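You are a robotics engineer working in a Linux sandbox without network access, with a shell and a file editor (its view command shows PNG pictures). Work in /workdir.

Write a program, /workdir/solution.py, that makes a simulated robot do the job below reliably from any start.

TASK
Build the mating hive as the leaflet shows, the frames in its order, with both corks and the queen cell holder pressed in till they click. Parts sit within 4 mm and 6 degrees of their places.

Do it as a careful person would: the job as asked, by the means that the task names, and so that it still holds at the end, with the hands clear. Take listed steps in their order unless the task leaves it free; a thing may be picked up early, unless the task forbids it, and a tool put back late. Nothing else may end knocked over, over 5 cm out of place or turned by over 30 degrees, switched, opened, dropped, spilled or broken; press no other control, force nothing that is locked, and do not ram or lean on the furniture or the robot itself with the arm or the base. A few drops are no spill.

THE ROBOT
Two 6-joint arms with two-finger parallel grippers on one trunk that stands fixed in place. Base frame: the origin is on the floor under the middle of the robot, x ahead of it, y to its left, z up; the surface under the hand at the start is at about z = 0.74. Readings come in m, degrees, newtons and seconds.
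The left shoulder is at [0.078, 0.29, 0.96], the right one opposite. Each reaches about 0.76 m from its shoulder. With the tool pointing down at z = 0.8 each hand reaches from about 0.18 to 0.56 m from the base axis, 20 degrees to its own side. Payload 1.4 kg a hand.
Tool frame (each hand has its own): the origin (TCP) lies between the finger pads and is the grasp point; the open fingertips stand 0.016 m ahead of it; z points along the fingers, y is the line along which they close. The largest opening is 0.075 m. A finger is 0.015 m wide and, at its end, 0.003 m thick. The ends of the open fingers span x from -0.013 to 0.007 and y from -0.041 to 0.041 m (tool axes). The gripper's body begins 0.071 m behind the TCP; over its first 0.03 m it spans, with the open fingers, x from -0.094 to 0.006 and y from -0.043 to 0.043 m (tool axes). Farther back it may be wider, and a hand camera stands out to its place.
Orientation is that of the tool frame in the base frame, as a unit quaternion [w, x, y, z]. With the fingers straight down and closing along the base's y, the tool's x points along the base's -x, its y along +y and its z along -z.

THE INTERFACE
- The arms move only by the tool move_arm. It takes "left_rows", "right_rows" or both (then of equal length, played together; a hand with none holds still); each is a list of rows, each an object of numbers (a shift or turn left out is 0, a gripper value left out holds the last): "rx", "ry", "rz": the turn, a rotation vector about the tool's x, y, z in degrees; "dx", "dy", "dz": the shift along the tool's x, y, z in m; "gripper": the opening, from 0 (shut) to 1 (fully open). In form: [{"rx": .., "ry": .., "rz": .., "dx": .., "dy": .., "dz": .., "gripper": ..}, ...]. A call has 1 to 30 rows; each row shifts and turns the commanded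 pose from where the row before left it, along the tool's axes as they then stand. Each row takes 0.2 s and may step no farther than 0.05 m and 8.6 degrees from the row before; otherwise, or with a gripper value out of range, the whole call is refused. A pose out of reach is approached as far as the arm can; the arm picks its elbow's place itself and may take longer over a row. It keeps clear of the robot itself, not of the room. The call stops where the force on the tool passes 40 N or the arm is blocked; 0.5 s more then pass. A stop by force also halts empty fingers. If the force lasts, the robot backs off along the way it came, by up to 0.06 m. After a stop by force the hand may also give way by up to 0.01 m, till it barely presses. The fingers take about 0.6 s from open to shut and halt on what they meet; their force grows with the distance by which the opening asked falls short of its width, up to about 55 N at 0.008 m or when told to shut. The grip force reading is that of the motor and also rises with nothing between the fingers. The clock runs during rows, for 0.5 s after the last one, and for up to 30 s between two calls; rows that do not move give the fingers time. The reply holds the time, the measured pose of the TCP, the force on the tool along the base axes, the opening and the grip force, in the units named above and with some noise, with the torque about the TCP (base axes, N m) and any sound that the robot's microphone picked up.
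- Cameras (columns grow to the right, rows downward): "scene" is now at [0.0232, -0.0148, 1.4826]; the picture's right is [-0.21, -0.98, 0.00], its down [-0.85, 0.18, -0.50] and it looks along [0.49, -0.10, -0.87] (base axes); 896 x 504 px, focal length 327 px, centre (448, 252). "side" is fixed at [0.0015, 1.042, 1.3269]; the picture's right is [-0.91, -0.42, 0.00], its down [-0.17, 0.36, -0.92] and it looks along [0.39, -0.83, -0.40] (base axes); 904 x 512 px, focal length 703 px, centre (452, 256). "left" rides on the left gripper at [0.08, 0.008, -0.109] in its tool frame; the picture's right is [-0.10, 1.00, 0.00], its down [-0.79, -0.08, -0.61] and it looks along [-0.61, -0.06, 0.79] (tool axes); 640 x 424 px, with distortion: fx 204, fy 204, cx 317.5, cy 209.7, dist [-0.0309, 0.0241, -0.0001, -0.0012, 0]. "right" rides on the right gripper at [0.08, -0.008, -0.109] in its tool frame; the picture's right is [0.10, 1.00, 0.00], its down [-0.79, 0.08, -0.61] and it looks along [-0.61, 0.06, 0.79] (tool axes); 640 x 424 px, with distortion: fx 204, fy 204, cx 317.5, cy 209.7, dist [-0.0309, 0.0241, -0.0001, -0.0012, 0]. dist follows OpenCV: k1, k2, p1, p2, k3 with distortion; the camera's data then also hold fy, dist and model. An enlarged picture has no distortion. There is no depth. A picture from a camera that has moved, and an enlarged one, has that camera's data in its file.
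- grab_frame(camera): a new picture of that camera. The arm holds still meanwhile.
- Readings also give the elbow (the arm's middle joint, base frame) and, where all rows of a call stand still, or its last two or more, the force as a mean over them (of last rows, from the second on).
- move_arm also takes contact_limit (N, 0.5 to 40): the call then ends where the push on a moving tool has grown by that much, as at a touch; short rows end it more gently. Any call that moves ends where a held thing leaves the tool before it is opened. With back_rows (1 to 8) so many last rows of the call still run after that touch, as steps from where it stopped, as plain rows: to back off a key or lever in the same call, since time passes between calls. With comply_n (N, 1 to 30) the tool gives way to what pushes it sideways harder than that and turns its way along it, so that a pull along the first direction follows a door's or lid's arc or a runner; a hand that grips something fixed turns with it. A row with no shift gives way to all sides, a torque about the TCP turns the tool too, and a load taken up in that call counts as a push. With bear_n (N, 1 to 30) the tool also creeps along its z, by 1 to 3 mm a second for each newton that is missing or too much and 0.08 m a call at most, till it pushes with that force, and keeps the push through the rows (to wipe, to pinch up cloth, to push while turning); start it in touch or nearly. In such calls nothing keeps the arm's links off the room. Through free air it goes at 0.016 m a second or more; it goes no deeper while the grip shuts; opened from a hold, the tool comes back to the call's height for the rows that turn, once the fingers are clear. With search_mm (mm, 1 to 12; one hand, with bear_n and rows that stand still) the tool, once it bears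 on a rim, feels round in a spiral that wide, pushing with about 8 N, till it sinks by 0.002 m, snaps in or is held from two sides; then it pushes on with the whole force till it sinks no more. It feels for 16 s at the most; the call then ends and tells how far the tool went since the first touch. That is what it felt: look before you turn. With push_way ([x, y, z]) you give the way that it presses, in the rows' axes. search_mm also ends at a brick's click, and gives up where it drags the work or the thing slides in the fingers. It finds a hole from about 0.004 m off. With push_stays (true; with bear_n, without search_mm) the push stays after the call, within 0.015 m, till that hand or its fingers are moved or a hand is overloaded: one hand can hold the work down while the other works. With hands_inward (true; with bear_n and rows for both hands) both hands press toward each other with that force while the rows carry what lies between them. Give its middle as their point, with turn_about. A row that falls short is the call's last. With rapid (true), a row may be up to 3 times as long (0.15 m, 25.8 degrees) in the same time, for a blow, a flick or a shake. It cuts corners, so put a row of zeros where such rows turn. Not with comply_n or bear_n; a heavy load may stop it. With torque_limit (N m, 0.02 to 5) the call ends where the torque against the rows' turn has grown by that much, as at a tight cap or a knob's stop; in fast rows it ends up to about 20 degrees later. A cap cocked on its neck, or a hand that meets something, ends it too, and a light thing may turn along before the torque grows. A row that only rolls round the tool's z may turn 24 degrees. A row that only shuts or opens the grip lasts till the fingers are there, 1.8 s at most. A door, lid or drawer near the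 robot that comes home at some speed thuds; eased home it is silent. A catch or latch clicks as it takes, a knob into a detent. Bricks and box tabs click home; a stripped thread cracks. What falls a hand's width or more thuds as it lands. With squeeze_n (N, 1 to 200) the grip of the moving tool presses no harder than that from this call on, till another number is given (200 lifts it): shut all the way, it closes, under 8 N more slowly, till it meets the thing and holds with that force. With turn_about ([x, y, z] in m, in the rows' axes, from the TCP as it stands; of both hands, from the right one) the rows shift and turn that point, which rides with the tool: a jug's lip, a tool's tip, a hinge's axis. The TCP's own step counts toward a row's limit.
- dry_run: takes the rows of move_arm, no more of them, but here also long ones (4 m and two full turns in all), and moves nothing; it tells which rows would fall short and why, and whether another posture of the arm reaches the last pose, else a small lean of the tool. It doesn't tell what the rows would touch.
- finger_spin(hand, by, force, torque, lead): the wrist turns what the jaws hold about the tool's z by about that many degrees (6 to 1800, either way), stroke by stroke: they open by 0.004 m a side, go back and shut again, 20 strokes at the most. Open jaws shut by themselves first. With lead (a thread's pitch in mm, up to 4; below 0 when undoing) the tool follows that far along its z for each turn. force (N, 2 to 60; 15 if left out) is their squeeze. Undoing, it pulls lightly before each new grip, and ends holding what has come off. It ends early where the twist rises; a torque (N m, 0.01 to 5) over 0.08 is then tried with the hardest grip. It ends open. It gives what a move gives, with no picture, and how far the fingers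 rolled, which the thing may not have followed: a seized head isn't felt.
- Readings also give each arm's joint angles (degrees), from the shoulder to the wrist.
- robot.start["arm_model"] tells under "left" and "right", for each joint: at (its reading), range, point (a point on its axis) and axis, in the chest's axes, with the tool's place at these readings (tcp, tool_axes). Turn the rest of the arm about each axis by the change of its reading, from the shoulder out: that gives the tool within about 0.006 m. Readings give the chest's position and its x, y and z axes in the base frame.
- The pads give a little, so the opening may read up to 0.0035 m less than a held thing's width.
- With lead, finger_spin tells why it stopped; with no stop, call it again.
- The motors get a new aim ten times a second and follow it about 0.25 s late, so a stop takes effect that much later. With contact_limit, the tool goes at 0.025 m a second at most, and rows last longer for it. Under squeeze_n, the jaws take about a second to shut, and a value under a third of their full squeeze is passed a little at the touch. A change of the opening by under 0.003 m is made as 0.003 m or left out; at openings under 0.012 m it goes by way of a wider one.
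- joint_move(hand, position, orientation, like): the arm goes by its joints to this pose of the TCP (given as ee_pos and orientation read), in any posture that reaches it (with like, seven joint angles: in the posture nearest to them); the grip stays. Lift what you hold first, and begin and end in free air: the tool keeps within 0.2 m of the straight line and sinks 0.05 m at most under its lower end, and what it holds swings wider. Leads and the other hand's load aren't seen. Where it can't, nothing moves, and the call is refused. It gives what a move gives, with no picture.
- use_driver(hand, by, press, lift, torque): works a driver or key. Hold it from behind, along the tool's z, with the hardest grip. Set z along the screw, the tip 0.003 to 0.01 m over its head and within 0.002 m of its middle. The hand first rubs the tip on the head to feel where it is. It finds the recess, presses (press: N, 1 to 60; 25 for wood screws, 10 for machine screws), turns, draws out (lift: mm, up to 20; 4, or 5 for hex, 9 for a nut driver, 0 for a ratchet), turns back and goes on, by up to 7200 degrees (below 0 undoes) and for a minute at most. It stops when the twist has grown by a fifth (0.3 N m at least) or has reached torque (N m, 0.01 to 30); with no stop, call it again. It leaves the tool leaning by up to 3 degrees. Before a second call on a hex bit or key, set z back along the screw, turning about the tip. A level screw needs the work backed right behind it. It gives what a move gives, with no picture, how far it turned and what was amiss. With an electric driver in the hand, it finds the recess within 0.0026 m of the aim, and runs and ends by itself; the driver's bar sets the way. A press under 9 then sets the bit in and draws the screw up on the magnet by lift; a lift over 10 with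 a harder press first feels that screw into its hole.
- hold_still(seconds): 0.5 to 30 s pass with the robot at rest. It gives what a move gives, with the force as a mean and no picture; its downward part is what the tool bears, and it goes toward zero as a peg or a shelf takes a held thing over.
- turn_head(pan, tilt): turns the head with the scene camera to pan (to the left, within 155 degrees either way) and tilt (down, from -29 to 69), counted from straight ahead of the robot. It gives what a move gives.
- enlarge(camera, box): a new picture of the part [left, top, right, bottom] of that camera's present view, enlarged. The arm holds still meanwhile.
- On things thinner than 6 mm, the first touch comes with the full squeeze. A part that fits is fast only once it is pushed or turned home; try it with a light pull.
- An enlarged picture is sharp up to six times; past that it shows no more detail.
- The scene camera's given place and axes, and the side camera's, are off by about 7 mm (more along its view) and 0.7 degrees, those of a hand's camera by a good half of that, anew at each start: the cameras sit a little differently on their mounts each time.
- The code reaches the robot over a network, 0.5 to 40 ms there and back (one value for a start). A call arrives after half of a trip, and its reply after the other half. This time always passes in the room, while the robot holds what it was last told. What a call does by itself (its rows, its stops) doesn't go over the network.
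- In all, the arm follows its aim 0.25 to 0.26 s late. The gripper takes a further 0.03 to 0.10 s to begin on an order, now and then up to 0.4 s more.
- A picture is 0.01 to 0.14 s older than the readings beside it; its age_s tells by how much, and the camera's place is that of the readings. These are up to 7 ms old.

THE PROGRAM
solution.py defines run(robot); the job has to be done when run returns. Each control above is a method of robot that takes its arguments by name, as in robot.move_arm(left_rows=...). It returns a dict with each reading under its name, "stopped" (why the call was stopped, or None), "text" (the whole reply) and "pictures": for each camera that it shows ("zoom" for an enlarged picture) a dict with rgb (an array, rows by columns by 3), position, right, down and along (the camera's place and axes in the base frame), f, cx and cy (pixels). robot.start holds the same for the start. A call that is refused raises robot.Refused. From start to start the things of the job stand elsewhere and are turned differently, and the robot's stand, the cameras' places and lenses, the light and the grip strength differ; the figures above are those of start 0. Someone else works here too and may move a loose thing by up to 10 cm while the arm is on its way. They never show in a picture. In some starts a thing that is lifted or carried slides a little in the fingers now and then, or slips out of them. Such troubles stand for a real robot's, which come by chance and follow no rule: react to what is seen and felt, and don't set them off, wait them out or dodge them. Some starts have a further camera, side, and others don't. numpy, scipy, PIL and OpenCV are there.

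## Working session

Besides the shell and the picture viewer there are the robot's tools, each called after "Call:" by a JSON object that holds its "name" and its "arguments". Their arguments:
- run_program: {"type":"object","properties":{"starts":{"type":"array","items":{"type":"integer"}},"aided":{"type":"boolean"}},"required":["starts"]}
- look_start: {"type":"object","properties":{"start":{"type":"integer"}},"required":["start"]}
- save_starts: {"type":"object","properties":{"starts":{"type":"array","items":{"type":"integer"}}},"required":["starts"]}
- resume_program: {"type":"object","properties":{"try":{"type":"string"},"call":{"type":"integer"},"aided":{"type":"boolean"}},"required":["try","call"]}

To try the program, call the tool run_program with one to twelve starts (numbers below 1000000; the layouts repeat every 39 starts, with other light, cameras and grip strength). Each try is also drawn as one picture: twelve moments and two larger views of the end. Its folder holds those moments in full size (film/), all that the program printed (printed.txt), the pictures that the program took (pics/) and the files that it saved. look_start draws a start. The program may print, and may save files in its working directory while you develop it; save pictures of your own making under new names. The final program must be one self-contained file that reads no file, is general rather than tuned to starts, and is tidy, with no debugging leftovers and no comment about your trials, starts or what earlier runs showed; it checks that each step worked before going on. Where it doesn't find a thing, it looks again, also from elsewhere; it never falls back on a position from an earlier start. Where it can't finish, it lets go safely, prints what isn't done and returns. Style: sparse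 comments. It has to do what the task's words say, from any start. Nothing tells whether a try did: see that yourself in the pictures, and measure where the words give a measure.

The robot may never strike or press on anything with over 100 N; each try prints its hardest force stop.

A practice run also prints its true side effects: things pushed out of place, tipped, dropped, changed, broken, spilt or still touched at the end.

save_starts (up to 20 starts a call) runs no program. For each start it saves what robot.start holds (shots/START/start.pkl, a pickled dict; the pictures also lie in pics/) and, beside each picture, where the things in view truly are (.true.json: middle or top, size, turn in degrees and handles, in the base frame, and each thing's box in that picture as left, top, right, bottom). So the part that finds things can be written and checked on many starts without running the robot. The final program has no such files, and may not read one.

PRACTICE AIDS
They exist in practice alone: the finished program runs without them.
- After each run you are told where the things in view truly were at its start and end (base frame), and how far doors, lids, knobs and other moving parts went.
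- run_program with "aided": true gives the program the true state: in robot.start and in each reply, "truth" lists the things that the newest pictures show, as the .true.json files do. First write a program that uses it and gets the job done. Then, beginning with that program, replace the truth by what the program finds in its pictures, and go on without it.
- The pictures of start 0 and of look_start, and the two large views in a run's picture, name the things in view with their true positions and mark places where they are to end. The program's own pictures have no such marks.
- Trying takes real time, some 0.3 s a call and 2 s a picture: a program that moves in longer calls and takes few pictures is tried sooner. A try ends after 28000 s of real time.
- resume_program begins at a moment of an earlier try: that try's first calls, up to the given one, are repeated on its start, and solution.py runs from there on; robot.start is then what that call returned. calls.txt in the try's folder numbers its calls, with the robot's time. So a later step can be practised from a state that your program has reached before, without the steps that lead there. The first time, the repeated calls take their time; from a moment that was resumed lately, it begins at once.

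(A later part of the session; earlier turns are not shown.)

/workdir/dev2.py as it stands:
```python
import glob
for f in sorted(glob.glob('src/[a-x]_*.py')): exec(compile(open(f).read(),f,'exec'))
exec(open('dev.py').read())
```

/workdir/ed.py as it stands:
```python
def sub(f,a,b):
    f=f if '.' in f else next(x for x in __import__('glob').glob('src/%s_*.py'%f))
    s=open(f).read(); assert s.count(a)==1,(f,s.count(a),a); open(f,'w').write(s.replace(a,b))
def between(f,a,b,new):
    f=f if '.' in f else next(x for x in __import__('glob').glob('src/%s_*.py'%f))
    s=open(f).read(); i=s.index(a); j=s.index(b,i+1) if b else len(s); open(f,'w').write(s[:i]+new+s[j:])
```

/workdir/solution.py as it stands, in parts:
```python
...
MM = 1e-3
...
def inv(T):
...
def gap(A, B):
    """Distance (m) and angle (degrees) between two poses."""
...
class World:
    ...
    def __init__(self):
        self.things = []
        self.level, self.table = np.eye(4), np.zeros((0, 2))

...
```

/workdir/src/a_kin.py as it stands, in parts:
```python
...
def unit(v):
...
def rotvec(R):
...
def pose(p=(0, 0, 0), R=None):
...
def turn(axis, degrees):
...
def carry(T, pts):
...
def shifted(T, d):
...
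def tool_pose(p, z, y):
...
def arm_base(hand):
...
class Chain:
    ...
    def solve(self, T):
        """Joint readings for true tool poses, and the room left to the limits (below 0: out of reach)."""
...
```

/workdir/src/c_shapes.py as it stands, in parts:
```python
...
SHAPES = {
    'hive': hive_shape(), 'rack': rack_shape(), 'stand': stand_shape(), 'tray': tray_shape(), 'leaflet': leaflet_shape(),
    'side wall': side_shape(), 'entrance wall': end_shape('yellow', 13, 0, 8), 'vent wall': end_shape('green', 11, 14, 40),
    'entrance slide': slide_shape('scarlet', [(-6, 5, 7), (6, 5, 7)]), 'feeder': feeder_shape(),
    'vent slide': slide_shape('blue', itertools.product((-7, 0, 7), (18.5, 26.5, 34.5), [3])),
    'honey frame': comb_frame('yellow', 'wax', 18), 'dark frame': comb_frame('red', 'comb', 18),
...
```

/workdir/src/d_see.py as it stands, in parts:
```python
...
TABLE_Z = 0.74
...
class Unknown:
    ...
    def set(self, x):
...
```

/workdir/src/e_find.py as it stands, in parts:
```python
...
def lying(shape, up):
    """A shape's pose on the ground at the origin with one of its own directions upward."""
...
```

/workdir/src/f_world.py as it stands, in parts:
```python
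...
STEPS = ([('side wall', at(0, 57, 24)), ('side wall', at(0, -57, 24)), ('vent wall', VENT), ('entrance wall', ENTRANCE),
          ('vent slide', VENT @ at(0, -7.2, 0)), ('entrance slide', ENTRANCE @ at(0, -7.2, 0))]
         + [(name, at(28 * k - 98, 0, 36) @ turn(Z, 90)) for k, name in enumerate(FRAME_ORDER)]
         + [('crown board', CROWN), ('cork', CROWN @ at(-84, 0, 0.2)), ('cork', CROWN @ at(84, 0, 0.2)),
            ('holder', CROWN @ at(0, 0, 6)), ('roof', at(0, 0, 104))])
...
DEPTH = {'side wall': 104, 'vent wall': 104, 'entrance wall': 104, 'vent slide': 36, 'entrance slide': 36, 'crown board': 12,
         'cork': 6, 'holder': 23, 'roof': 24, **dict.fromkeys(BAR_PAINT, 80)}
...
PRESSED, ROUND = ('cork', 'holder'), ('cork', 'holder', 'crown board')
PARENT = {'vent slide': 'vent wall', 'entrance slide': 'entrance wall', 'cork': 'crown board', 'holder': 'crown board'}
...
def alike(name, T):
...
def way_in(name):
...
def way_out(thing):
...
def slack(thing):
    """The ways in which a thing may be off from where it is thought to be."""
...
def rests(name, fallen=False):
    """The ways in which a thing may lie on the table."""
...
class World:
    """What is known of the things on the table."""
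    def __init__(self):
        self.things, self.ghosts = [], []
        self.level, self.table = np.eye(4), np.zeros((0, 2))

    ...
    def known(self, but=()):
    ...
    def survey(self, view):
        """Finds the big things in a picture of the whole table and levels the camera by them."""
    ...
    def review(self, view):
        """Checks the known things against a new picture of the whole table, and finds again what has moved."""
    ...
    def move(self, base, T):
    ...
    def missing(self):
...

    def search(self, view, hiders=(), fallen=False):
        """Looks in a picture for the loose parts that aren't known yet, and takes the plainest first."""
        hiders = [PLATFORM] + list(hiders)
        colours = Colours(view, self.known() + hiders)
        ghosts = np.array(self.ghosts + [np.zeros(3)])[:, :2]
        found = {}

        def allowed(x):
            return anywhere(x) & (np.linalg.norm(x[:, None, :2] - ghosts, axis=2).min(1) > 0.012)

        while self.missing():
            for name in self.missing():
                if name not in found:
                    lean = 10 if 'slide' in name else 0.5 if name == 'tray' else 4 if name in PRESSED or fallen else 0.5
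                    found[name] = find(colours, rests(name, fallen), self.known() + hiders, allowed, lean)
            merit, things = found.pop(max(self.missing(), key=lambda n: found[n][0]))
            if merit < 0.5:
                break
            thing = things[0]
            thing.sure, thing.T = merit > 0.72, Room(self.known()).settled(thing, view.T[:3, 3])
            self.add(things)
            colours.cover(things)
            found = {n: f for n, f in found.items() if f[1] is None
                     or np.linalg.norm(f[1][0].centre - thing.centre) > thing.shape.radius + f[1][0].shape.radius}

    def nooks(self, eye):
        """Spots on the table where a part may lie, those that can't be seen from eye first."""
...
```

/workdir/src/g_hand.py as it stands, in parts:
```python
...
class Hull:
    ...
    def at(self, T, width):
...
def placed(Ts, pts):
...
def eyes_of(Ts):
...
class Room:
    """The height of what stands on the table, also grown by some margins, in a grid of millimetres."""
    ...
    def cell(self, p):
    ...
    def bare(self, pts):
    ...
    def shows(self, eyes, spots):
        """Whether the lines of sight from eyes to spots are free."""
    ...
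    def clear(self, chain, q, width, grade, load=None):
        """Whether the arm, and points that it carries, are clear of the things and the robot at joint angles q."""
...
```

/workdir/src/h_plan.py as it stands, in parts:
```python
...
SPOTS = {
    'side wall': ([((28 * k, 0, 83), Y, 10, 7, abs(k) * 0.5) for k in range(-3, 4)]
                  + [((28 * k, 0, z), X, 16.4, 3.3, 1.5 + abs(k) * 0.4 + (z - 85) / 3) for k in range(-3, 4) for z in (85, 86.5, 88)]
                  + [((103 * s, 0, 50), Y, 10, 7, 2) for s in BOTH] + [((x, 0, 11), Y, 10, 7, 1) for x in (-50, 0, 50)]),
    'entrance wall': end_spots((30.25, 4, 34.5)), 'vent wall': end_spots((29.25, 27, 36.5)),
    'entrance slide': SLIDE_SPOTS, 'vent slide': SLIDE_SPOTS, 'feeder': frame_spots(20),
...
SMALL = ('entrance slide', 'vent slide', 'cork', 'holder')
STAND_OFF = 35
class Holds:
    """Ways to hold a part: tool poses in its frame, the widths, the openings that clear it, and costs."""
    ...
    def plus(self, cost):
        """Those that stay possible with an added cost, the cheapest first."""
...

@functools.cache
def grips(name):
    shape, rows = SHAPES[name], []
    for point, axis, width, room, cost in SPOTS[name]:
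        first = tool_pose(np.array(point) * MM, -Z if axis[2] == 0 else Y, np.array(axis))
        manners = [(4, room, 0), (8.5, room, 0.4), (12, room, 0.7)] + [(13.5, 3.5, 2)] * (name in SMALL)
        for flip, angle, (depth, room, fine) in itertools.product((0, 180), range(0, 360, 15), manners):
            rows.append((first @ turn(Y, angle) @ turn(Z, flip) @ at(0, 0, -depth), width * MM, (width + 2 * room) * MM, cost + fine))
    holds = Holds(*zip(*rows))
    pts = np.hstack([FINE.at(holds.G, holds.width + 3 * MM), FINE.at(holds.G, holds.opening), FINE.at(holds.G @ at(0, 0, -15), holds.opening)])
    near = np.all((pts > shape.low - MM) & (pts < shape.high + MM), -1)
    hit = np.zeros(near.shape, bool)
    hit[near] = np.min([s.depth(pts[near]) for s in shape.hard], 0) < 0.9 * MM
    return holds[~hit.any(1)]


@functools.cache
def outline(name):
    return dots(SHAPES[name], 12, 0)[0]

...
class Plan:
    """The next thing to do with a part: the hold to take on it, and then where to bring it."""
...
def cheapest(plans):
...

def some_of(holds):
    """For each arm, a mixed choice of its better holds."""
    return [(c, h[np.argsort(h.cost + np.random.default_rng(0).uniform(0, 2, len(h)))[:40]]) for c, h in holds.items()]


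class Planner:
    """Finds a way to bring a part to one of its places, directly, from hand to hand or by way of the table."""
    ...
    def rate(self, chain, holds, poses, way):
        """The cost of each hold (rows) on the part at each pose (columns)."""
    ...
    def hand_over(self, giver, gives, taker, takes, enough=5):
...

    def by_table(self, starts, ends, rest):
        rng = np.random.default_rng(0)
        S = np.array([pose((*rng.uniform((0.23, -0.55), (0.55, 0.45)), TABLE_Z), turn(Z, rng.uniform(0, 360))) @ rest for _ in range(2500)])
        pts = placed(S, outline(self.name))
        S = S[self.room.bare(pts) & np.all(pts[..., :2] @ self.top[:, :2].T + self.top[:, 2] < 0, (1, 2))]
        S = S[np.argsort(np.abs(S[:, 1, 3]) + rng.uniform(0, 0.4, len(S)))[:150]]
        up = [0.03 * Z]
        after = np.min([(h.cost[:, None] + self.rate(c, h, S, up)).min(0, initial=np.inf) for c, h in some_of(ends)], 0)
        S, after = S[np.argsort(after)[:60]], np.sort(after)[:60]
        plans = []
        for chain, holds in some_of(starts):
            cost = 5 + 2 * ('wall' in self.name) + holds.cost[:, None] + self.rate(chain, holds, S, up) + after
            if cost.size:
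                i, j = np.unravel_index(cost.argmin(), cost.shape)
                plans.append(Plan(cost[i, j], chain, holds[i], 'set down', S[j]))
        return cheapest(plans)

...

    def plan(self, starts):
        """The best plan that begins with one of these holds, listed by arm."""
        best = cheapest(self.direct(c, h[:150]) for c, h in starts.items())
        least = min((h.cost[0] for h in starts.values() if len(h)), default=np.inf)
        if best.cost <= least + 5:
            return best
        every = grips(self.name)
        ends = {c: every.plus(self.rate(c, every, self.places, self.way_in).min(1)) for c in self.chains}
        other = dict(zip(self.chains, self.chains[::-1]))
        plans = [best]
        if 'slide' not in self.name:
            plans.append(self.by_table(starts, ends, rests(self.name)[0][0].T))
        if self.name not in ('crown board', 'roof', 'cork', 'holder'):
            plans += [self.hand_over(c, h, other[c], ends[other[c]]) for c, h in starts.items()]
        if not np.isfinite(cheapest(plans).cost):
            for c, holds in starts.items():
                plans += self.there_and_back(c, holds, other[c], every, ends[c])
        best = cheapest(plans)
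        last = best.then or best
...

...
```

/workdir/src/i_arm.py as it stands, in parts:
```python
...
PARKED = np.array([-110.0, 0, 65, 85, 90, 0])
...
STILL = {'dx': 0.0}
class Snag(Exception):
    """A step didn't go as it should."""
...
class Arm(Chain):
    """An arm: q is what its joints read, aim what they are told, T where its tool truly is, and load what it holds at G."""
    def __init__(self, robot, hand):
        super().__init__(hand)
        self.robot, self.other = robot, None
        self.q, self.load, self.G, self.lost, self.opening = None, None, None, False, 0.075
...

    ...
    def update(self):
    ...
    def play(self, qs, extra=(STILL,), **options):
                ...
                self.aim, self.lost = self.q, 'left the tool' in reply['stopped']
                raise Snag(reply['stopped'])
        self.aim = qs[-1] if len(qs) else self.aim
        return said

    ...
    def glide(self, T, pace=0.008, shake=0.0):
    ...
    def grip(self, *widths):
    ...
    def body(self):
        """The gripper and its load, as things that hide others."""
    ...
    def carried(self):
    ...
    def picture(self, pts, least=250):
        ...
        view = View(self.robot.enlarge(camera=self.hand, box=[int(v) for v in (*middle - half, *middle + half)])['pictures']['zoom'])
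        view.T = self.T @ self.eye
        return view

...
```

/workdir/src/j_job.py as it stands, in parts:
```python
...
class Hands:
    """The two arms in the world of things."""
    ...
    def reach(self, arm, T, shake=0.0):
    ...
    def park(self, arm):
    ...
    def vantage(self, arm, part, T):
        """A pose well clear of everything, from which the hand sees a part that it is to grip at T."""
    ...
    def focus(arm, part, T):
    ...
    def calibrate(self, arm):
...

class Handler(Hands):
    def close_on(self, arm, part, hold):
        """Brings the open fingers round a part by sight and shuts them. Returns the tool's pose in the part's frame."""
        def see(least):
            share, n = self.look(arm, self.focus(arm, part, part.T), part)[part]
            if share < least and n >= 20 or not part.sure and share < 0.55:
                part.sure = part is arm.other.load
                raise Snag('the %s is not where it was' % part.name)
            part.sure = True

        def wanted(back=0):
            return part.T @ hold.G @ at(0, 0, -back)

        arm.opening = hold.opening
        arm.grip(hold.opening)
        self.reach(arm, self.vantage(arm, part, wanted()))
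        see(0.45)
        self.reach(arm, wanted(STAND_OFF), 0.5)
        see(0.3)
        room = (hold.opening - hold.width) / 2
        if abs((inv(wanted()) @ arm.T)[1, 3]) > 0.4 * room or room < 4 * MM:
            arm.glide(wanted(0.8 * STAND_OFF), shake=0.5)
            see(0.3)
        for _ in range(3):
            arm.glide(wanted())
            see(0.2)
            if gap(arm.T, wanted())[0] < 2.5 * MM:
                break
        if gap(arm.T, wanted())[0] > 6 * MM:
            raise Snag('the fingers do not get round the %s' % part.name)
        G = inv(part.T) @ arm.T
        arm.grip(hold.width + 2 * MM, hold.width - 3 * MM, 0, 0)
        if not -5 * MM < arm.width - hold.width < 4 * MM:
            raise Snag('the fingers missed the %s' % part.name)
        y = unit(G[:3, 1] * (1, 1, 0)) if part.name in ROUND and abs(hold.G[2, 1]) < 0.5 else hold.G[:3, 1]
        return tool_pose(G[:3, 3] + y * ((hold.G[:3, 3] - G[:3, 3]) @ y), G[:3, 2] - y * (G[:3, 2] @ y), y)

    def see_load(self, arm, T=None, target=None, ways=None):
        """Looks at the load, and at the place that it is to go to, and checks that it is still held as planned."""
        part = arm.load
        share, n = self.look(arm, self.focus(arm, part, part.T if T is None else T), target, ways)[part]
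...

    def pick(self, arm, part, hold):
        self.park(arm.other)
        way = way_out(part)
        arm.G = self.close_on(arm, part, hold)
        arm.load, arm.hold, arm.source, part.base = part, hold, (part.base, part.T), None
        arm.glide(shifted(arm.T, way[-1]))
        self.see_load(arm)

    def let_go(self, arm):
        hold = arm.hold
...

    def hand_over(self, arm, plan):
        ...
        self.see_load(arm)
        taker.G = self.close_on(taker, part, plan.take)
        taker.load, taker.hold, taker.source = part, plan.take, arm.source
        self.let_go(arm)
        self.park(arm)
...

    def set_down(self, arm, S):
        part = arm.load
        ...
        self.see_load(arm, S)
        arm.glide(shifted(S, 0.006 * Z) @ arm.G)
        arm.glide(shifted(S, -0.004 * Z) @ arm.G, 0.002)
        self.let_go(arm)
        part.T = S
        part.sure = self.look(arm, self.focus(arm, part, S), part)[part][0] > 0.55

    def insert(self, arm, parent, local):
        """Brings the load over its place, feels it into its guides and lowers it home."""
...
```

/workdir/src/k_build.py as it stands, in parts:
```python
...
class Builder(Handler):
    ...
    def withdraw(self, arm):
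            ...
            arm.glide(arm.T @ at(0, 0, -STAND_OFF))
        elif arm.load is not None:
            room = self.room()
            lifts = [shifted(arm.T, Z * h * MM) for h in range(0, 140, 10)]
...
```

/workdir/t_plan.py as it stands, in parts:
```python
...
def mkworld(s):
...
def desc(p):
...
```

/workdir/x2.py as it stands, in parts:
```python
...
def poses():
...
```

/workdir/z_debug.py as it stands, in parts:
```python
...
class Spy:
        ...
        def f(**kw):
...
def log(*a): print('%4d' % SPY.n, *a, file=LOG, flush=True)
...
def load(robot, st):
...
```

```bash
cd /workdir; cp -r src src_old2; cat > /tmp/e1.py <<'E'
from ed import *
# ---- planner
sub('h','''@functools.cache
def grips(name):
    shape, rows = SHAPES[name], []
    for point, axis, width, room, cost in SPOTS[name]:
        first = tool_pose(np.array(point) * MM, -Z if axis[2] == 0 else Y, np.array(axis))
''','''def pinch(point, axis):
    return tool_pose(np.array(point) * MM, -Z if axis[2] == 0 else Y, np.array(axis))


@functools.cache
def grips(name):
    shape, rows = SHAPES[name], []
    for point, axis, width, room, cost in SPOTS[name]:
        first = pinch(point, axis)
''')
sub('h','''@functools.cache
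def outline(name):''','''@functools.cache
def rough_grips(name):
    """The grips, and others that are askew to the part: it turns as the fingers shut, which will do to move it elsewhere."""
    rng, pts, true = np.random.default_rng(0), SHAPES[name].pts, grips(name)
    rows = list(zip(true.G, true.width, true.opening, true.cost))
    for k in rng.integers(len(SPOTS[name]), size=16000):
        point, axis, width, _, cost = SPOTS[name][k]
        angle, twist, lean, depth = rng.uniform((0, -45, -25, 4), (360, 45, 25, 13))
        G = pinch(point, axis) @ turn(Y, angle) @ turn(Z, twist + 180 * rng.integers(2)) @ turn(X, lean) @ at(0, 0, -depth)
        x, y, z = carry(inv(G), pts).T / MM
        within = (z < 18) & (x < 8) & (x > z - 25)
        y, skew = y[within], np.hypot(twist, lean)
        if len(y) and np.ptp(y) < min(width + 3 + 0.6 * skew, 63) and not (name == 'holder' and pts[within, 2].min() < -9 * MM):
            rows.append((G @ at(0, (y.min() + y.max()) / 2), width * MM, min(np.ptp(y) + 13, 75) * MM, cost + 1 + (skew / 22) ** 2 + depth / 10))
    return Holds(*zip(*rows))


@functools.cache
def outline(name):''')
between('h','    def by_table(self','    def plan(self','''    def by_table(self, starts, ends, rest, later=None):
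        """A spot to set the part down at, from which it is easily taken with one of the end holds, in a later room."""
        rng, later, up = np.random.default_rng(0), later or self, [0.03 * Z]
        S = np.array([pose((*rng.uniform((0.23, -0.55), (0.55, 0.45)), TABLE_Z), turn(Z, rng.uniform(0, 360))) @ rest for _ in range(4000)])
        pts = placed(S, outline(self.name))
        S = S[self.room.bare(pts) & later.room.bare(pts) & np.all(pts[..., :2] @ self.top[:, :2].T + self.top[:, 2] < 0, (1, 2))]
        S = S[np.argsort(np.abs(S[:, 1, 3] + 0.1) + rng.uniform(0, 0.5, len(S)))[:200]]
        before = {c: (h, h.cost[:, None] + self.rate(c, h, S, up)) for c, h in some_of(starts, 40)}
        usable = np.flatnonzero(np.any([np.isfinite(cost).any(0) for _, cost in before.values()], 0))[:100]
        after = np.zeros(len(S))
        for c, h in some_of(ends, 40 if later is self else 400):
            after[usable] += np.exp(-h.cost[:, None] - later.rate(c, h, S[usable], up)).sum(0)
        after = np.where(after > 0, 1 - np.log(after + 1e-99), np.inf)
        plans = []
        for chain, (holds, cost) in before.items():
            if cost.size:
                i, j = np.unravel_index((cost + after).argmin(), cost.shape)
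                plans.append(Plan(5 + 2 * ('wall' in self.name) + cost[i, j] + after[j], chain, holds[i], 'set down', S[j]))
        return cheapest(plans)

    def aside(self, starts, T, later):
        """A plan to move the part, turned only about the vertical, to where it is easy to take."""
        every = grips(self.name)
        rest = lying(SHAPES[self.name], T[2, :3])
        return self.by_table(starts, {c: every[placed(rest[None], -every.G[:, :3, 2] + 0)[0, :, 2] - rest[2, 3] > 0.3] for c in self.chains}, rest, later)

    def picks(self, T, way_out, holds=grips):
        every = holds(self.name)
        return {c: every.plus(self.rate(c, every, T[None], way_out)[:, 0]) for c in self.chains}

    def hardship(self, poses):
        """How hard the part is to take at each pose; beyond reach it keeps rising."""
        every = grips(self.name)
        holds = every[every.G[:, :3, 2] @ poses[0, 2, :3] < -0.3]
        holds = holds[np.random.default_rng(0).permutation(len(holds))[:200]]
        spare = np.max([c.solve(poses[:, None] @ holds.G)[1].reshape(len(poses), -1).max(1) for c in self.chains], 0)
        cost = 30 - spare.clip(max=15) / 4
        best = np.argsort(cost, kind='stable')[:80]
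        for c in self.chains:
            cost[best] = np.minimum(cost[best], (holds.cost[:, None] + self.rate(c, holds, poses[best], [0.03 * Z])).min(0))
        return cost

''')
sub('h',"every[placed(rest[None], -every.G[:, :3, 2] + 0)[0, :, 2] - rest[2, 3] > 0.3]","every[every.G[:, :3, 2] @ rest[2, :3] < -0.5]")
sub('h','''def some_of(holds):''','''def some_of(holds, count):''')
sub('h',"uniform(0, 2, len(h)))[:40]]","uniform(0, 2, len(h)))[:count]]")
open('src/h_plan.py','a').write('''

def pushes(chain, world, thing, top):
    """Pushes with the shut fingertips: the tool's poses at the touch, their travels, the thing's poses after them, and costs."""
    rng, n = np.random.default_rng(0), 20000
    room, others, alone = world.room(), world.room([thing]), Room([thing])
    high = 5 if thing.name in SMALL else 10
    soft = cv2.GaussianBlur((alone.height > 10 * high).astype(np.float32), (0, 0), 2 if thing.name in SMALL else 6)
    rim = np.argwhere((alone.height <= 10 * high) & (soft > 0.4))
    rim = rim[rng.integers(len(rim), size=n)]
    inward = np.dstack(np.gradient(soft))[tuple(rim.T)] @ (1, 1j)
    inward /= np.abs(inward)
    touch, way = (rim * MM + Room.LOW) @ (1, 1j), inward * np.exp(1j * rng.uniform(-0.5, 0.5, n))

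    # Plane vectors are complex numbers here. The thing slides and turns under a tip that doesn't slip.
    first, spread = complex(*thing.centre[:2]), 0.8 * thing.shape.radius
    centre, angle, travel, wanted = np.full(n, first), np.zeros(n), np.zeros(n), rng.uniform(0.015, 0.13, n)
    for _ in range(65):
        arm = 1j * (touch - first) * np.exp(1j * angle) / spread
        force = way - arm * (arm * way.conj()).real / (1 + np.abs(arm) ** 2)
        step = 2 * MM * (travel < wanted) * (np.abs(np.angle(force / inward / np.exp(1j * angle))) < 0.5)
        centre, angle, travel = centre + force * step, angle + (arm * force.conj()).real / spread * step, travel + step

    def flat(c, z=0.0):
        return np.column_stack([c.real, c.imag, np.full(len(c), z)])

    S = np.tile(thing.T, (n, 1, 1))
    R = Rotation.from_rotvec(np.outer(angle, Z)).as_matrix()
    S[:, :3, :3], S[:, :3, 3] = R @ thing.T[:3, :3], flat(centre, thing.centre[2]) + R @ (thing.T[:3, 3] - thing.centre)
    outward = touch - complex(*arm_base(chain.hand)[:2])
    lean = flat(-1j * outward / np.abs(outward)) * rng.uniform(-0.3, 1.1, (n, 1)) + rng.normal(0, 0.2, (n, 3))
    T = np.tile(np.eye(4), (n, 1, 1))
    T[:, :3, :3] = (Rotation.from_rotvec(lean) * Rotation.from_rotvec(np.outer(rng.uniform(0, 2 * np.pi, n), Z))).as_matrix() * (-1, 1, -1)
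    T[:, :3, 3] = flat(touch - 7 * MM * inward, TABLE_Z + (high + 1) * MM) - 0.016 * T[:, :3, 2]
    way, travel = flat(way), flat(way * (travel + 7 * MM))

    i = np.flatnonzero(np.linalg.norm(travel, axis=1) > 0.016)
    for shift, where, grade in ((travel, others, 0), (0 * way, room, 0), (-0.01 * way, room, 0), (0.04 * Z - 0.01 * way, room, 1), (travel / 2, others, 0)):
        Ts = T[i]
        Ts[:, :3, 3] += shift[i]
        q, spare = chain.solve(Ts)
        i, q = i[spare > 3], q[spare > 3]
        i = i[where.clear(chain, q, 0, grade)] if len(i) else i
    pts = placed(S[i], outline(thing.name))
    crowded = np.mean(others.height[tuple(others.cell(pts).T)].T > 0, 1)
    over = np.max(S[i, :2, 3] @ top[:, :2].T + top[:, 2], 1) + 0.3 * thing.shape.radius
    return T[i], travel[i], S[i], 60 * crowded + 200 * over.clip(0) + 10 * np.linalg.norm(travel[i], axis=1) + 1 + T[i, 2, 2]
''')
# ---- world
sub('f',"self.things, self.ghosts = [], []","self.things = []")
between('f',"        ghosts = np.array(self.ghosts","        while self.missing():","        found = {}\n")
sub('f',"self.known() + hiders, allowed, lean)","self.known() + hiders, anywhere, lean)")
# ---- arm
sub('i','''                raise Snag(reply['stopped'])
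        self.aim = qs[-1] if len(qs) else self.aim
''','''                raise Snag(reply['stopped'])
            self.aim = [self.aim, *qs][min(some[-1] + 1, len(qs))]
''')
sub('i',"self.robot, self.other = robot, None","self.robot, self.other, self.view = robot, None, None")
sub('i','''        view.T = self.T @ self.eye
        return view''','''        self.view, view.T = view, self.T @ self.eye
        return view''')
# ---- handler
between('j','class Handler(Hands):','    def see_load','''class Handler(Hands):
    def see_part(self, arm, part, least):
        share, n = self.look(arm, self.focus(arm, part, part.T), part)[part]
        if share < least and n >= 20 or not part.sure and share < 0.55:
            part.sure = part is arm.other.load
            raise Snag('the %s is not where it was' % part.name)
        part.sure = True

    def sight(self, arm, part, hold):
        """Brings the open hand near a part and looks. Tells whether the part lies as it was thought to."""
        before, arm.opening = part.T, hold.opening
        arm.grip(hold.opening)
        self.reach(arm, self.vantage(arm, part, part.T @ hold.G))
        self.see_part(arm, part, 0.45)
        shift, angle = gap(before @ hold.G, part.T @ hold.G)
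        return shift < 6 * MM and angle < 6

    def close_on(self, arm, part, hold):
        """Brings the open fingers round a part by sight and shuts them. Returns the tool's pose in the part's frame."""
        def wanted(back=0):
            return part.T @ hold.G @ at(0, 0, -back)

        self.reach(arm, wanted(STAND_OFF), 0.5)
        self.see_part(arm, part, 0.3)
        room = min((hold.opening - hold.width) / 2, 7 * MM)
        if abs((inv(wanted()) @ arm.T)[1, 3]) > 0.4 * room or room < 4 * MM:
            arm.glide(wanted(0.8 * STAND_OFF), shake=0.5)
            self.see_part(arm, part, 0.3)
        for _ in range(3):
            arm.glide(wanted())
            self.see_part(arm, part, 0.2)
            if gap(arm.T, wanted())[0] < 2.5 * MM:
                break
        if gap(arm.T, wanted())[0] > 6 * MM:
            raise Snag('the fingers do not get round the %s' % part.name)
        G = inv(part.T) @ arm.T
        arm.grip(*np.arange(hold.opening - 8 * MM, hold.width + 6 * MM, -8 * MM), hold.width + 2 * MM, hold.width - 3 * MM, 0, 0)
        return G

    def take(self, arm, part, hold):
        G = self.close_on(arm, part, hold)
        if not -5 * MM < arm.width - hold.width < 4 * MM:
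            raise Snag('the fingers missed the %s' % part.name)
        y = unit(G[:3, 1] * (1, 1, 0)) if part.name in ROUND and abs(hold.G[2, 1]) < 0.5 else hold.G[:3, 1]
        arm.G = tool_pose(G[:3, 3] + y * ((hold.G[:3, 3] - G[:3, 3]) @ y), G[:3, 2] - y * (G[:3, 2] @ y), y)
        arm.load, arm.hold = part, hold

''')
between('j','    def pick(self','    def let_go','''    def pick(self, arm, part, hold):
        way = way_out(part)
        self.take(arm, part, hold)
        arm.source, part.base = (part.base, part.T), None
        arm.glide(shifted(arm.T, way[-1]))
        self.see_load(arm)

''')
sub('j','''        taker.G = self.close_on(taker, part, plan.take)
        taker.load, taker.hold, taker.source = part, plan.take, arm.source
''','''        self.sight(taker, part, plan.take)
        self.take(taker, part, plan.take)
        taker.source = arm.source
''')
sub('j','''        arm.glide(shifted(S, 0.006 * Z) @ arm.G)
        arm.glide(shifted(S, -0.004 * Z) @ arm.G, 0.002)
        self.let_go(arm)
        part.T = S
        part.sure =''','''        self.lower(arm, S)
        part.sure =''')
sub('j','''    def set_down(self, arm, S):''','''    def lower(self, arm, S):
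        part = arm.load
        arm.glide(shifted(S, 0.006 * Z) @ arm.G)
        arm.glide(shifted(S, -0.004 * Z) @ arm.G, 0.002)
        self.let_go(arm)
        part.T, part.sure = S, False

    def set_down(self, arm, S):''')
sub('j','''        if arm.load is not None:
            part, tool = arm.load, own[2].T''','''        if arm.load is not None and arm.load.sure:
            part, tool = arm.load, own[2].T''')
open('src/k_build.py','w').write('''

# ---------------------------------------------------------------- getting at things

class Fetcher(Handler):
    def planner(self, part, place, step=None):
        room = self.world.room([part], step) if step else self.room([part])
        return Planner(self.arms, room, part.name, alike(part.name, place), way_in(part.name), self.world.top())

    def outlook(self, spots, weight):
        """The arm and pose from which the hand's camera sees the most of some weighted spots, and those that it sees."""
        rng, room, options = np.random.default_rng(len(spots) + int(1000 * weight.sum())), self.room(), []
        for arm in self.arms:
            aims = spots[rng.choice(len(spots), 600, p=weight / weight.sum())]
            Ts = np.array([tool_pose(aim, rng.normal(0, 0.35, 3) - Z, rng.normal(0, 1, 3)) @ at(-50, 0, -rng.uniform(90, 230)) for aim in aims])
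            q, spare = arm.solve(Ts)
            Ts, q = Ts[spare > 5], q[spare > 5]
            for T in Ts[room.clear(arm, q, arm.width, 3)][:80]:
                eye = eyes_of(T[None])[0]
                x, y, z = ((spots - eye) @ T[:3, :3]).T
                seen = (-0.5 * z < x) & (x < 0.2 * z) & (np.abs(y) < 0.6 * z) & (z < 0.42) & (eye[2] - spots[:, 2] > 0.7 * z)
                seen[seen] = room.shows(eye, spots[seen])
                options.append((weight @ seen, arm, T, seen))
        if not any(o[0] for o in options):
            raise Snag('no place to look from')
        return max(options, key=lambda o: o[0])[1:]

    def scan(self, names):
        """Looks from close by for parts that are missing or doubtful."""
        world = self.world
        doubtful = [t for t in world.known() if t.name in names and not t.sure and t.base is None]
        world.things = [t for t in world.things if t not in doubtful]
        spots, weight = world.nooks(np.array(self.robot.start['pictures']['scene']['position']))
        for thing in doubtful:
            weight += 50 * np.exp(-np.sum((spots - thing.centre)[:, :2] ** 2, 1) / 0.03 ** 2)
        for _ in range(10):
            if not set(names) & set(world.missing()):
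                return
            arm, T, seen = self.outlook(spots, weight)
            self.park(arm.other)
            self.reach(arm, T)
            self.look(arm, np.vstack([spots[seen], spots[seen] + 0.03 * Z, arm.T[:3, 3]]))
            world.search(arm.view, arm.body(), fallen=True, least=0.65)
            weight[seen] *= 0.02

    def fetch(self, part, plan):
        """Takes a part in whatever way it can be had and sets it down where there is room."""
        arm = plan.chain
        self.park(arm.other)
        if not self.sight(arm, part, plan.hold):
            return
        G = self.close_on(arm, part, plan.hold)
        if arm.width < 1.5 * MM:
            raise Snag('the fingers missed the %s' % part.name)
        arm.load, arm.G, arm.hold = part, G, Holds(G, arm.width, max(plan.hold.opening, arm.width + 0.01), 0)
        arm.source, part.sure = (None, part.T), False
        arm.glide(shifted(arm.T, 0.03 * Z))
        self.reach(arm, shifted(plan.S, 0.03 * Z) @ G)
        self.look(arm, carry(arm.T, [(0.06, 0.12, 0.06), (0.06, -0.12, 0.06), (0, 0, 0)]))
        self.lower(arm, shifted(plan.S, 0.002 * Z))
        self.scan([part.name])

    def shove(self, thing, hardship, gain):
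        """Pushes a thing over the table, if a push makes it that much less hard to deal with."""
        options, top = [], self.world.top()
        for arm in self.arms:
            Ts, travels, ends, cost = pushes(arm, self.world, thing, top)
            order = np.argsort(cost)[:1500]
            if len(order):
                hard = hardship(ends[order])
                k = np.argmin(cost[order] + hard)
                options.append((cost[order[k]] + hard[k], hard[k], arm, Ts[order[k]], travels[order[k]], ends[order[k]]))
        options = [o for o in options if o[1] < hardship(thing.T[None])[0] - gain]
        if not options:
            return False
        _, _, arm, T, travel, end = min(options, key=lambda o: o[0])
        T, back = inv(thing.T) @ T, -0.01 * unit(travel)
        self.park(arm.other)
        arm.opening = 0
        arm.grip(0)
        for height in (0.04, 0.015):
            self.reach(arm, shifted(thing.T @ T, back + height * Z))
            self.see_part(arm, thing, 0.3)
        arm.glide(shifted(thing.T @ T, back))
        arm.glide(shifted(thing.T @ T, travel), 0.004)
        self.world.move(thing, end)
        arm.glide(shifted(arm.T, 1.5 * back))
        arm.glide(shifted(arm.T @ at(0, 0, -20), 0.03 * Z))
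        self.world.review(self.overview())
        return True

    def free(self, part, place, step=None):
        """Makes a part that is hard to take easier to take."""
        planner = self.planner(part, place)
        plan = planner.aside(planner.picks(part.T, [0.03 * Z], rough_grips), part.T, self.planner(part, place, step))
        if np.isfinite(plan.cost) and part.name != 'roof':
            self.fetch(part, plan)
        elif not self.shove(part, planner.hardship, 0.5):
            raise Snag('no way to get at the %s' % part.name)

    def draw_hive(self):
        """Draws the hive's base a little nearer if it stands at the edge of the arms' reach."""
        hive = self.world['hive']
        ends = np.array([(-0.14, 0, 0), (0.14, 0, 0)])
        wanted = carry(self.first_place, ends) - X * np.clip(self.first_place[0, 3] - 0.545, 0, 0.042)
        for _ in range(5 * bool(self.first_place[0, 3] > 0.555)):
            if not self.shove(hive, lambda S: np.linalg.norm(placed(S, ends) - wanted, axis=2).__pow__(2).sum(1) ** 0.5 / MM, 6):
                break


# ---------------------------------------------------------------- the work

class Builder(Fetcher):
    def begin(self):
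        for arm in self.arms:
            arm.glide(shifted(arm.T, Z * max(0, 1.0 - arm.T[2, 3])))
        view = self.overview()
        self.world.survey(view)
        self.world.search(view)
        self.first_place = self.world['hive'].T
        for arm in self.arms:
            self.calibrate(arm)

    def prepare(self):
        """Sees to it that each loose part can be taken when its turn comes, before the walls stand in the way."""
        world = self.world
        self.scan(list(DEPTH))
        self.draw_hive()
        for name, local in STEPS:
            for _ in range(4 * (name in SMALL)):
                place = world['hive'].T @ local
                hard = [t for t in world.known() if t.name == name and not self.easy(t, place)]
                if not hard:
                    break
                self.free(hard[0], place, name)

    def easy(self, part, place):
        planner = self.planner(part, place, part.name)
        picks = planner.picks(part.T, way_out(part))
        return sum(np.sum(h.cost < 4) for h in picks.values()) > 3 and np.isfinite(planner.plan(picks).cost)

    def advance(self, part, parent, local):
        """Brings a part to its place, or some way towards it."""
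        planner, seen = self.planner(part, parent.T @ local), parent.T
        arm = next((a for a in self.arms if a.load is part), None)
        plan = planner.plan(planner.picks(part.T, way_out(part)) if arm is None else {arm: arm.hold[None]})
        if not np.isfinite(plan.cost):
            return self.put_aside(arm) if arm else self.free(part, parent.T @ local)
        if arm is None:
            arm = plan.chain
            self.park(arm.other)
            if not self.sight(arm, part, plan.hold):
                return
            self.pick(arm, part, plan.hold)
        while plan.kind == 'hand over':
            self.hand_over(arm, plan)
            arm, plan = plan.taker, plan.then
        if plan.kind == 'place':
            self.insert(arm, parent, inv(seen) @ plan.S)
        else:
            self.set_down(arm, plan.S)

    def put_aside(self, arm):
        part = arm.load
        planner = self.planner(part, part.T)
        for T in [arm.source[1]] + [group[0].T for group in rests(part.name, True)] + [part.T]:
            plan = planner.aside({arm: arm.hold[None]}, T, planner)
            if np.isfinite(plan.cost):
                self.reach(arm, shifted(plan.S, 0.03 * Z) @ arm.G)
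                return self.lower(arm, plan.S)
        raise Snag('no room to put the %s down' % part.name)

    def withdraw(self, arm):
        """Draws a hand, with what it holds, out from between the things."""
        part = arm.load
        if part is not None and (arm.lost or arm.width < arm.hold.width - 5 * MM):
            arm.load, part.sure, (part.base, part.T) = None, False, arm.source
        if arm.load is None and np.abs(arm.q - PARKED).max() > 5:
            arm.grip(max(arm.width, arm.opening))
            arm.glide(arm.T @ at(0, 0, -STAND_OFF))
        elif arm.load is not None:
            room = self.room()
            lifts = [shifted(arm.T, Z * h * MM) for h in range(0, 140, 10)]
            q, spare = arm.solve(lifts)
            done = room.clear(arm, q, arm.width, 1, arm.carried()) | (np.roll(spare, -1) < -2)
            arm.glide(lifts[done.argmax() if done.any() else -1], 0.005)

    def recover(self):
        """Clears the hands away and takes stock."""
        for arm in sorted(self.arms, key=lambda a: a.load is not None):
            self.withdraw(arm)
            self.park(arm)
        holder = next((a for a in self.arms if a.load), None)
        if holder and not holder.load.sure:
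            self.put_aside(holder)
        elif holder:
            return self.see_load(holder, None, self.world['hive'], slack(self.world['hive']) * 3)
        self.world.review(self.overview())

    def persist(self, action, *args):
        reason = None
        for _ in range(8):
            try:
                if reason:
                    self.recover()
                return action(*args)
            except (Snag, self.robot.Refused) as snag:
                reason = snag
        raise Snag(reason)

    def step(self, name, local):
        world, hive = self.world, self.world['hive']
        parent, spot = world[PARENT.get(name, 'hive')], carry(hive.T @ local, 0 * Z)
        if parent is not hive:
            local = inv(dict(STEPS)[parent.name]) @ local
            if parent.name == 'crown board' and parent.T[:3, 0] @ hive.T[:3, 0] < 0:
                local = turn(Z, 180) @ local
        for _ in range(12):
            if not any(a.load for a in self.arms) and not any(t.name == name and not t.home and (t.sure or t.base) for t in world.known()):
                self.scan([name])
            parts = [a.load for a in self.arms if a.load] or [t for t in world.known() if t.name == name and not t.home]
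            if not parts:
                raise Snag('the %s is not to be seen' % name)
            part = min(parts, key=lambda t: np.linalg.norm(t.centre - spot) + (t.base is not hive and not t.sure))
            self.advance(part, parent, local)
            if part.home:
                return
        raise Snag('the %s does not come within reach' % name)

    def build(self):
        self.begin()
        self.persist(self.prepare)
        for name, local in STEPS:
            self.persist(self.step, name, local)


def run(robot):
    Builder(robot).build()
''')
sub('k',"np.linalg.norm(placed(S, ends) - wanted, axis=2).__pow__(2).sum(1) ** 0.5 / MM","np.linalg.norm(placed(S, ends) - wanted, axis=(1, 2)) / MM")
sub('f',"def search(self, view, hiders=(), fallen=False):","def search(self, view, hiders=(), fallen=False, least=0.5):")
sub('f',"            if merit < 0.5:\n                break","            if merit < least:\n                break")
E
python3 /tmp/e1.py 2>&1 || PYTHONPATH=. python3 /tmp/e1.py
cat > t_dry.py <<'E'
"""t_dry.py starts [first last] : kinematic run of the executor on saved worlds"""
exec(open('t_plan.py').read().split("if __name__")[0])
import traceback
class R:
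    start=pickle.load(open('shots/3/start.pkl','rb')); Refused=KeyboardInterrupt
ST={'calls':0,'pics':0}
def play(self,qs,extra=(STILL,),**o):
    ST['calls']+=(len(qs)+len(extra)+29)//30
    if len(qs): self.aim=self.q=qs[-1]
    for e in extra:
        if 'gripper' in e: self.width=max(e['gripper']*0.075,getattr(self,'expect',0) if e['gripper']==0 and self.opening or self.load is not None else 0)
    if o: self.aim=self.q=self.solve(shifted(self.T,-0.01*Z))[0][0]
    self.update(); return 'click'
Arm.play=play
def look(self,arm,pts,target=None,*a,**k):
    ST['pics']+=1
    return {t:(1,100) for t in self.world.things}
Hands.look=look
def overview(self):
    for a in self.arms: self.park(a)
Hands.overview=overview; World.review=lambda *a:None
def scan(self,names):
    for t in self.world.things: t.sure=True
Builder.scan=scan
_co=Builder.close_on
def close_on(self,arm,part,hold,*a,**k):
    arm.expect=hold.width; return _co(self,arm,part,hold,*a,**k)
Builder.close_on=close_on
_pl=Planner.plan;OUT=[]
def plan(self,*a,**k):
    global name
    name=self.name; p=_pl(self,*a,**k)
    if 'easy' not in [f.name for f in traceback.extract_stack()]: OUT.append(desc(p))
    return p
Planner.plan=plan
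_fe=Builder.fetch
def fetch(self,part,p):
    OUT.append('FETCH %s %s->%s %s h%.1f'%(part.name,(part.centre[:2]*1e3).round(),(p.S[:2,3]*1e3).round(),desc(p),p.hold.cost)); return _fe(self,part,p)
Builder.fetch=fetch
_sh=Builder.shove
def shove(self,t,h,g):
    T=t.T;r=_sh(self,t,h,g)
    OUT.append('SHOVE %s %s %s %+.0fdeg %.1f>%.1f'%(t.name,(T[:2,3]*1e3).round(),((t.T-T)[:2,3]*1e3).round(),np.degrees(rotvec(t.T@inv(T))[2]),h(T[None])[0],h(t.T[None])[0]) if r else 'noshove %s'%t.name);return r
Builder.shove=shove
_ro=route;RT=[]
def route(*a):
    t=time.time();r=_ro(*a);RT.append((time.time()-t,len(r)));return r
def mk(s):
    b=Builder(R); b.world=mkworld(s); b.first_place=b.world['hive'].T
    for a in b.arms: a.q=a.aim=PARKED; a.update()
    return b
if __name__=='__main__':
  for s in map(int,sys.argv[1].split(',')):
    b=mk(s);hive=b.world['hive'];print('== start',s,hive.T[:2,3].round(3))
    for k,(nm,P) in [(-1,('prepare',None))]+list(enumerate(STEPS)):
        t0=time.time();OUT.clear();ST.update(calls=0,pics=0);err=''
        if k>=0 and not [t for t in b.world.things if t.name==nm and not t.home]: continue
        try:
            if len(sys.argv)>2 and k>=0 and not int(sys.argv[2])<=k<=int(sys.argv[3]): raise KeyError
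            b.step(nm,P) if k>=0 else b.prepare()
        except (Snag,KeyError) as e:
            err='FAIL %s @%s'%(e,[f.name for f in traceback.extract_tb(e.__traceback__)][2:]) if isinstance(e,Snag) else None
            part=k>=0 and (next((a.load for a in b.arms if a.load),None) or [t for t in b.world.things if t.name==nm and not t.home][0])
            for a in b.arms: a.load=None; a.q=a.aim=PARKED; a.update()
            if part: part.T=hive.T@P;part.base=hive;part.home=True
        if err or err=='' and ('v' in os.environ or any(o[:5] in('FETCH','SHOVE') for o in OUT)): print('%-14s'%nm,' > '.join(OUT),ST['calls'],ST['pics'],'%.0fs'%(time.time()-t0),err,flush=True)
E
cat > par.sh <<'E'
#!/bin/bash
# par.sh script listA listB [args]
s=$1;a=$2;b=$3;shift 3
OMP_NUM_THREADS=1 python3 $s $a "$@" > /tmp/a.txt 2>&1 & OMP_NUM_THREADS=1 python3 $s $b "$@" > /tmp/b.txt 2>&1; wait; cat /tmp/a.txt /tmp/b.txt | sed -E 's/ +/ /g; s/\[ /[/g; s/\. / /g; s/\.\]/]/g'
E
chmod +x par.sh; time ./par.sh t_dry.py 2,3,5,6 8,9,15,17
```

```text
== start 2 [0.49 -0.14]
prepare FETCH cork [600 -261]->[301 -342] R(0,0,14)y set down 7.5 h5.2 > noshove cork 14 4 7s FAIL no way to get at the cork @['free']
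cork NONE > FETCH cork [621 -8]->[261 -103] L(-1,3,17)x set down 6.3 h3.6 > R(1,-1,18)x place 1.8 t15 r25 33 11 2s 
== start 3 [0.45 -0.15]
prepare FETCH vent slide [210 -258]->[221 -282] R(2,0,54)x set down 9.0 h4.6 > FETCH entrance slide [336 -99]->[369 -373] R(0,0,40)x set down 5.0 h1.2 > FETCH holder [195 -415]->[290 -304] R(5,3,8)y set down 8.9 h3.2 38 13 11s 
== start 5 [0.49 -0.28]
prepare FETCH cork [606 -369]->[271 -142] R(-1,2,17)x set down 4.6 h1.9 14 4 116s 
roof NONE > SHOVE roof [659 -717] [57 44] -10deg 77.0>69.5 > NONE > SHOVE roof [716 -673] [59 59] -21deg 69.5>45.5 > NONE > SHOVE roof [775 -614] [35 17] -8deg 45.5>43.2 > NONE > noshove roof 34 6 7s FAIL no way to get at the roof @['advance', 'free']
== start 6 [0.57 -0.19]
prepare noshove hive > FETCH entrance slide [382 -385]->[409 -401] R(0,-3,38)x set down 3.8 h0.8 > FETCH entrance slide [409 -369]->[409 -401] R(0,-3,38)x set down 3.8 h0.8 > FETCH entrance slide [409 -369]->[409 -401] R(0,-3,38)x set down 3.8 h0.8 > FETCH entrance slide [409 -369]->[409 -401] R(0,-3,38)x set down 3.8 h0.8 > FETCH holder [697 -222]->[354 -60] R(4,-1,6)y set down 11.4 h5.9 64 20 10s 
vent wall NONE > FETCH vent wall [567 178]->[498 233] L(1,2,79)y set down 5.9 h1.7 > L(-1,0,78)y set down 8.5 > R(-19,0,79)y place 1.5 t45 r40 49 18 5s 
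entrance slide NONE > FETCH entrance slide [409 -369]->[409 -401] R(0,-3,38)x set down 3.8 h0.8 > NONE > FETCH entrance slide [409 -369]->[409 -401] R(0,-3,38)x set down 3.8 h0.8 > NONE > FETCH entrance slide [409 -369]->[409 -401] R(0,-3,38)x set down 3.8 h0.8 > NONE > FETCH entrance slide [409 -369]->[409 -401] R(0,-3,38)x set down 3.8 h0.8 > NONE > FETCH entrance slide [409 -369]->[409 -401] R(0,-3,38)x set down 3.8 h0.8 > NONE > FETCH entrance slide [409 -369]->[409 -401] R(0,-3,38)x set down 3.8 h0.8 > NONE > FETCH entrance slide [409 -369]->[409 -401] R(0,-3,38)x set down 3.8 h0.8 > NONE > FETCH entrance slide [409 -369]->[409 -401] R(0,-3,38)x set down 3.8 h0.8 > NONE > FETCH entrance slide [409 -369]->[409 -401] R(0,-3,38)x set down 3.8 h0.8 > NONE > FETCH entrance slide [409 -369]->[409 -401] R(0,-3,38)x set down 3.8 h0.8 > NONE > FETCH entrance slide [409 -369]->[409 -401] R(0,-3,38)x set down 3.8 h0.8 > NONE > FETCH entrance slide [409 -369]->[409 -401] R(0,-3,38)x set down 3.8 h0.8 148 48 21s FAIL the entrance slide does not come within reach @[]
roof NONE > SHOVE roof [617 -568] [3 -49] +9deg 34.7>4.6 > NONE > SHOVE roof [620 -617] [2 -16] +3deg 4.6>3.0 > NONE > noshove roof 19 4 6s FAIL no way to get at the roof @['advance', 'free']
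== start 8 [0.44 -0.14]
prepare FETCH vent slide [567 -161]->[313 -287] R(0,-4,54)x set down 4.3 h0.9 > FETCH entrance slide [212 -116]->[258 -363] R(2,-2,53)x set down 8.5 h4.5 26 8 8s 
== start 9 [0.6 -0.19]
prepare noshove hive > FETCH vent slide [355 -15]->[387 -317] R(0,-3,52)x set down 4.0 h0.8 > FETCH vent slide [381 -286]->[387 -317] R(0,-4,53)x set down 4.0 h0.8 > FETCH vent slide [381 -286]->[387 -317] R(0,-4,53)x set down 4.0 h0.8 > FETCH vent slide [381 -286]->[387 -317] R(0,-4,53)x set down 4.0 h0.8 50 16 7s 
vent slide NONE > FETCH vent slide [381 -286]->[387 -317] R(0,-4,53)x set down 4.0 h0.8 > NONE > FETCH vent slide [381 -286]->[387 -317] R(0,-4,53)x set down 4.0 h0.8 > NONE > FETCH vent slide [381 -286]->[387 -317] R(0,-4,53)x set down 4.0 h0.8 > NONE > FETCH vent slide [381 -286]->[387 -317] R(0,-4,53)x set down 4.0 h0.8 > NONE > FETCH vent slide [381 -286]->[387 -317] R(0,-4,53)x set down 4.0 h0.8 > NONE > FETCH vent slide [381 -286]->[387 -317] R(0,-4,53)x set down 4.0 h0.8 > NONE > FETCH vent slide [381 -286]->[387 -317] R(0,-4,53)x set down 4.0 h0.8 > NONE > FETCH vent slide [381 -286]->[387 -317] R(0,-4,53)x set down 4.0 h0.8 > NONE > FETCH vent slide [381 -286]->[387 -317] R(0,-4,53)x set down 4.0 h0.8 > NONE > FETCH vent slide [381 -286]->[387 -317] R(0,-4,53)x set down 4.0 h0.8 > NONE > FETCH vent slide [381 -286]->[387 -317] R(0,-4,53)x set down 4.0 h0.8 > NONE > FETCH vent slide [381 -286]->[387 -317] R(0,-4,53)x set down 4.0 h0.8 145 48 13s FAIL the vent slide does not come within reach @[]./par.sh: line 4:  4891 Killed                     OMP_NUM_THREADS=1 python3 $s $b "$@" > /tmp/b.txt 2>&1

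real	4m5.367s
user	3m6.659s
sys	1m9.163s
```

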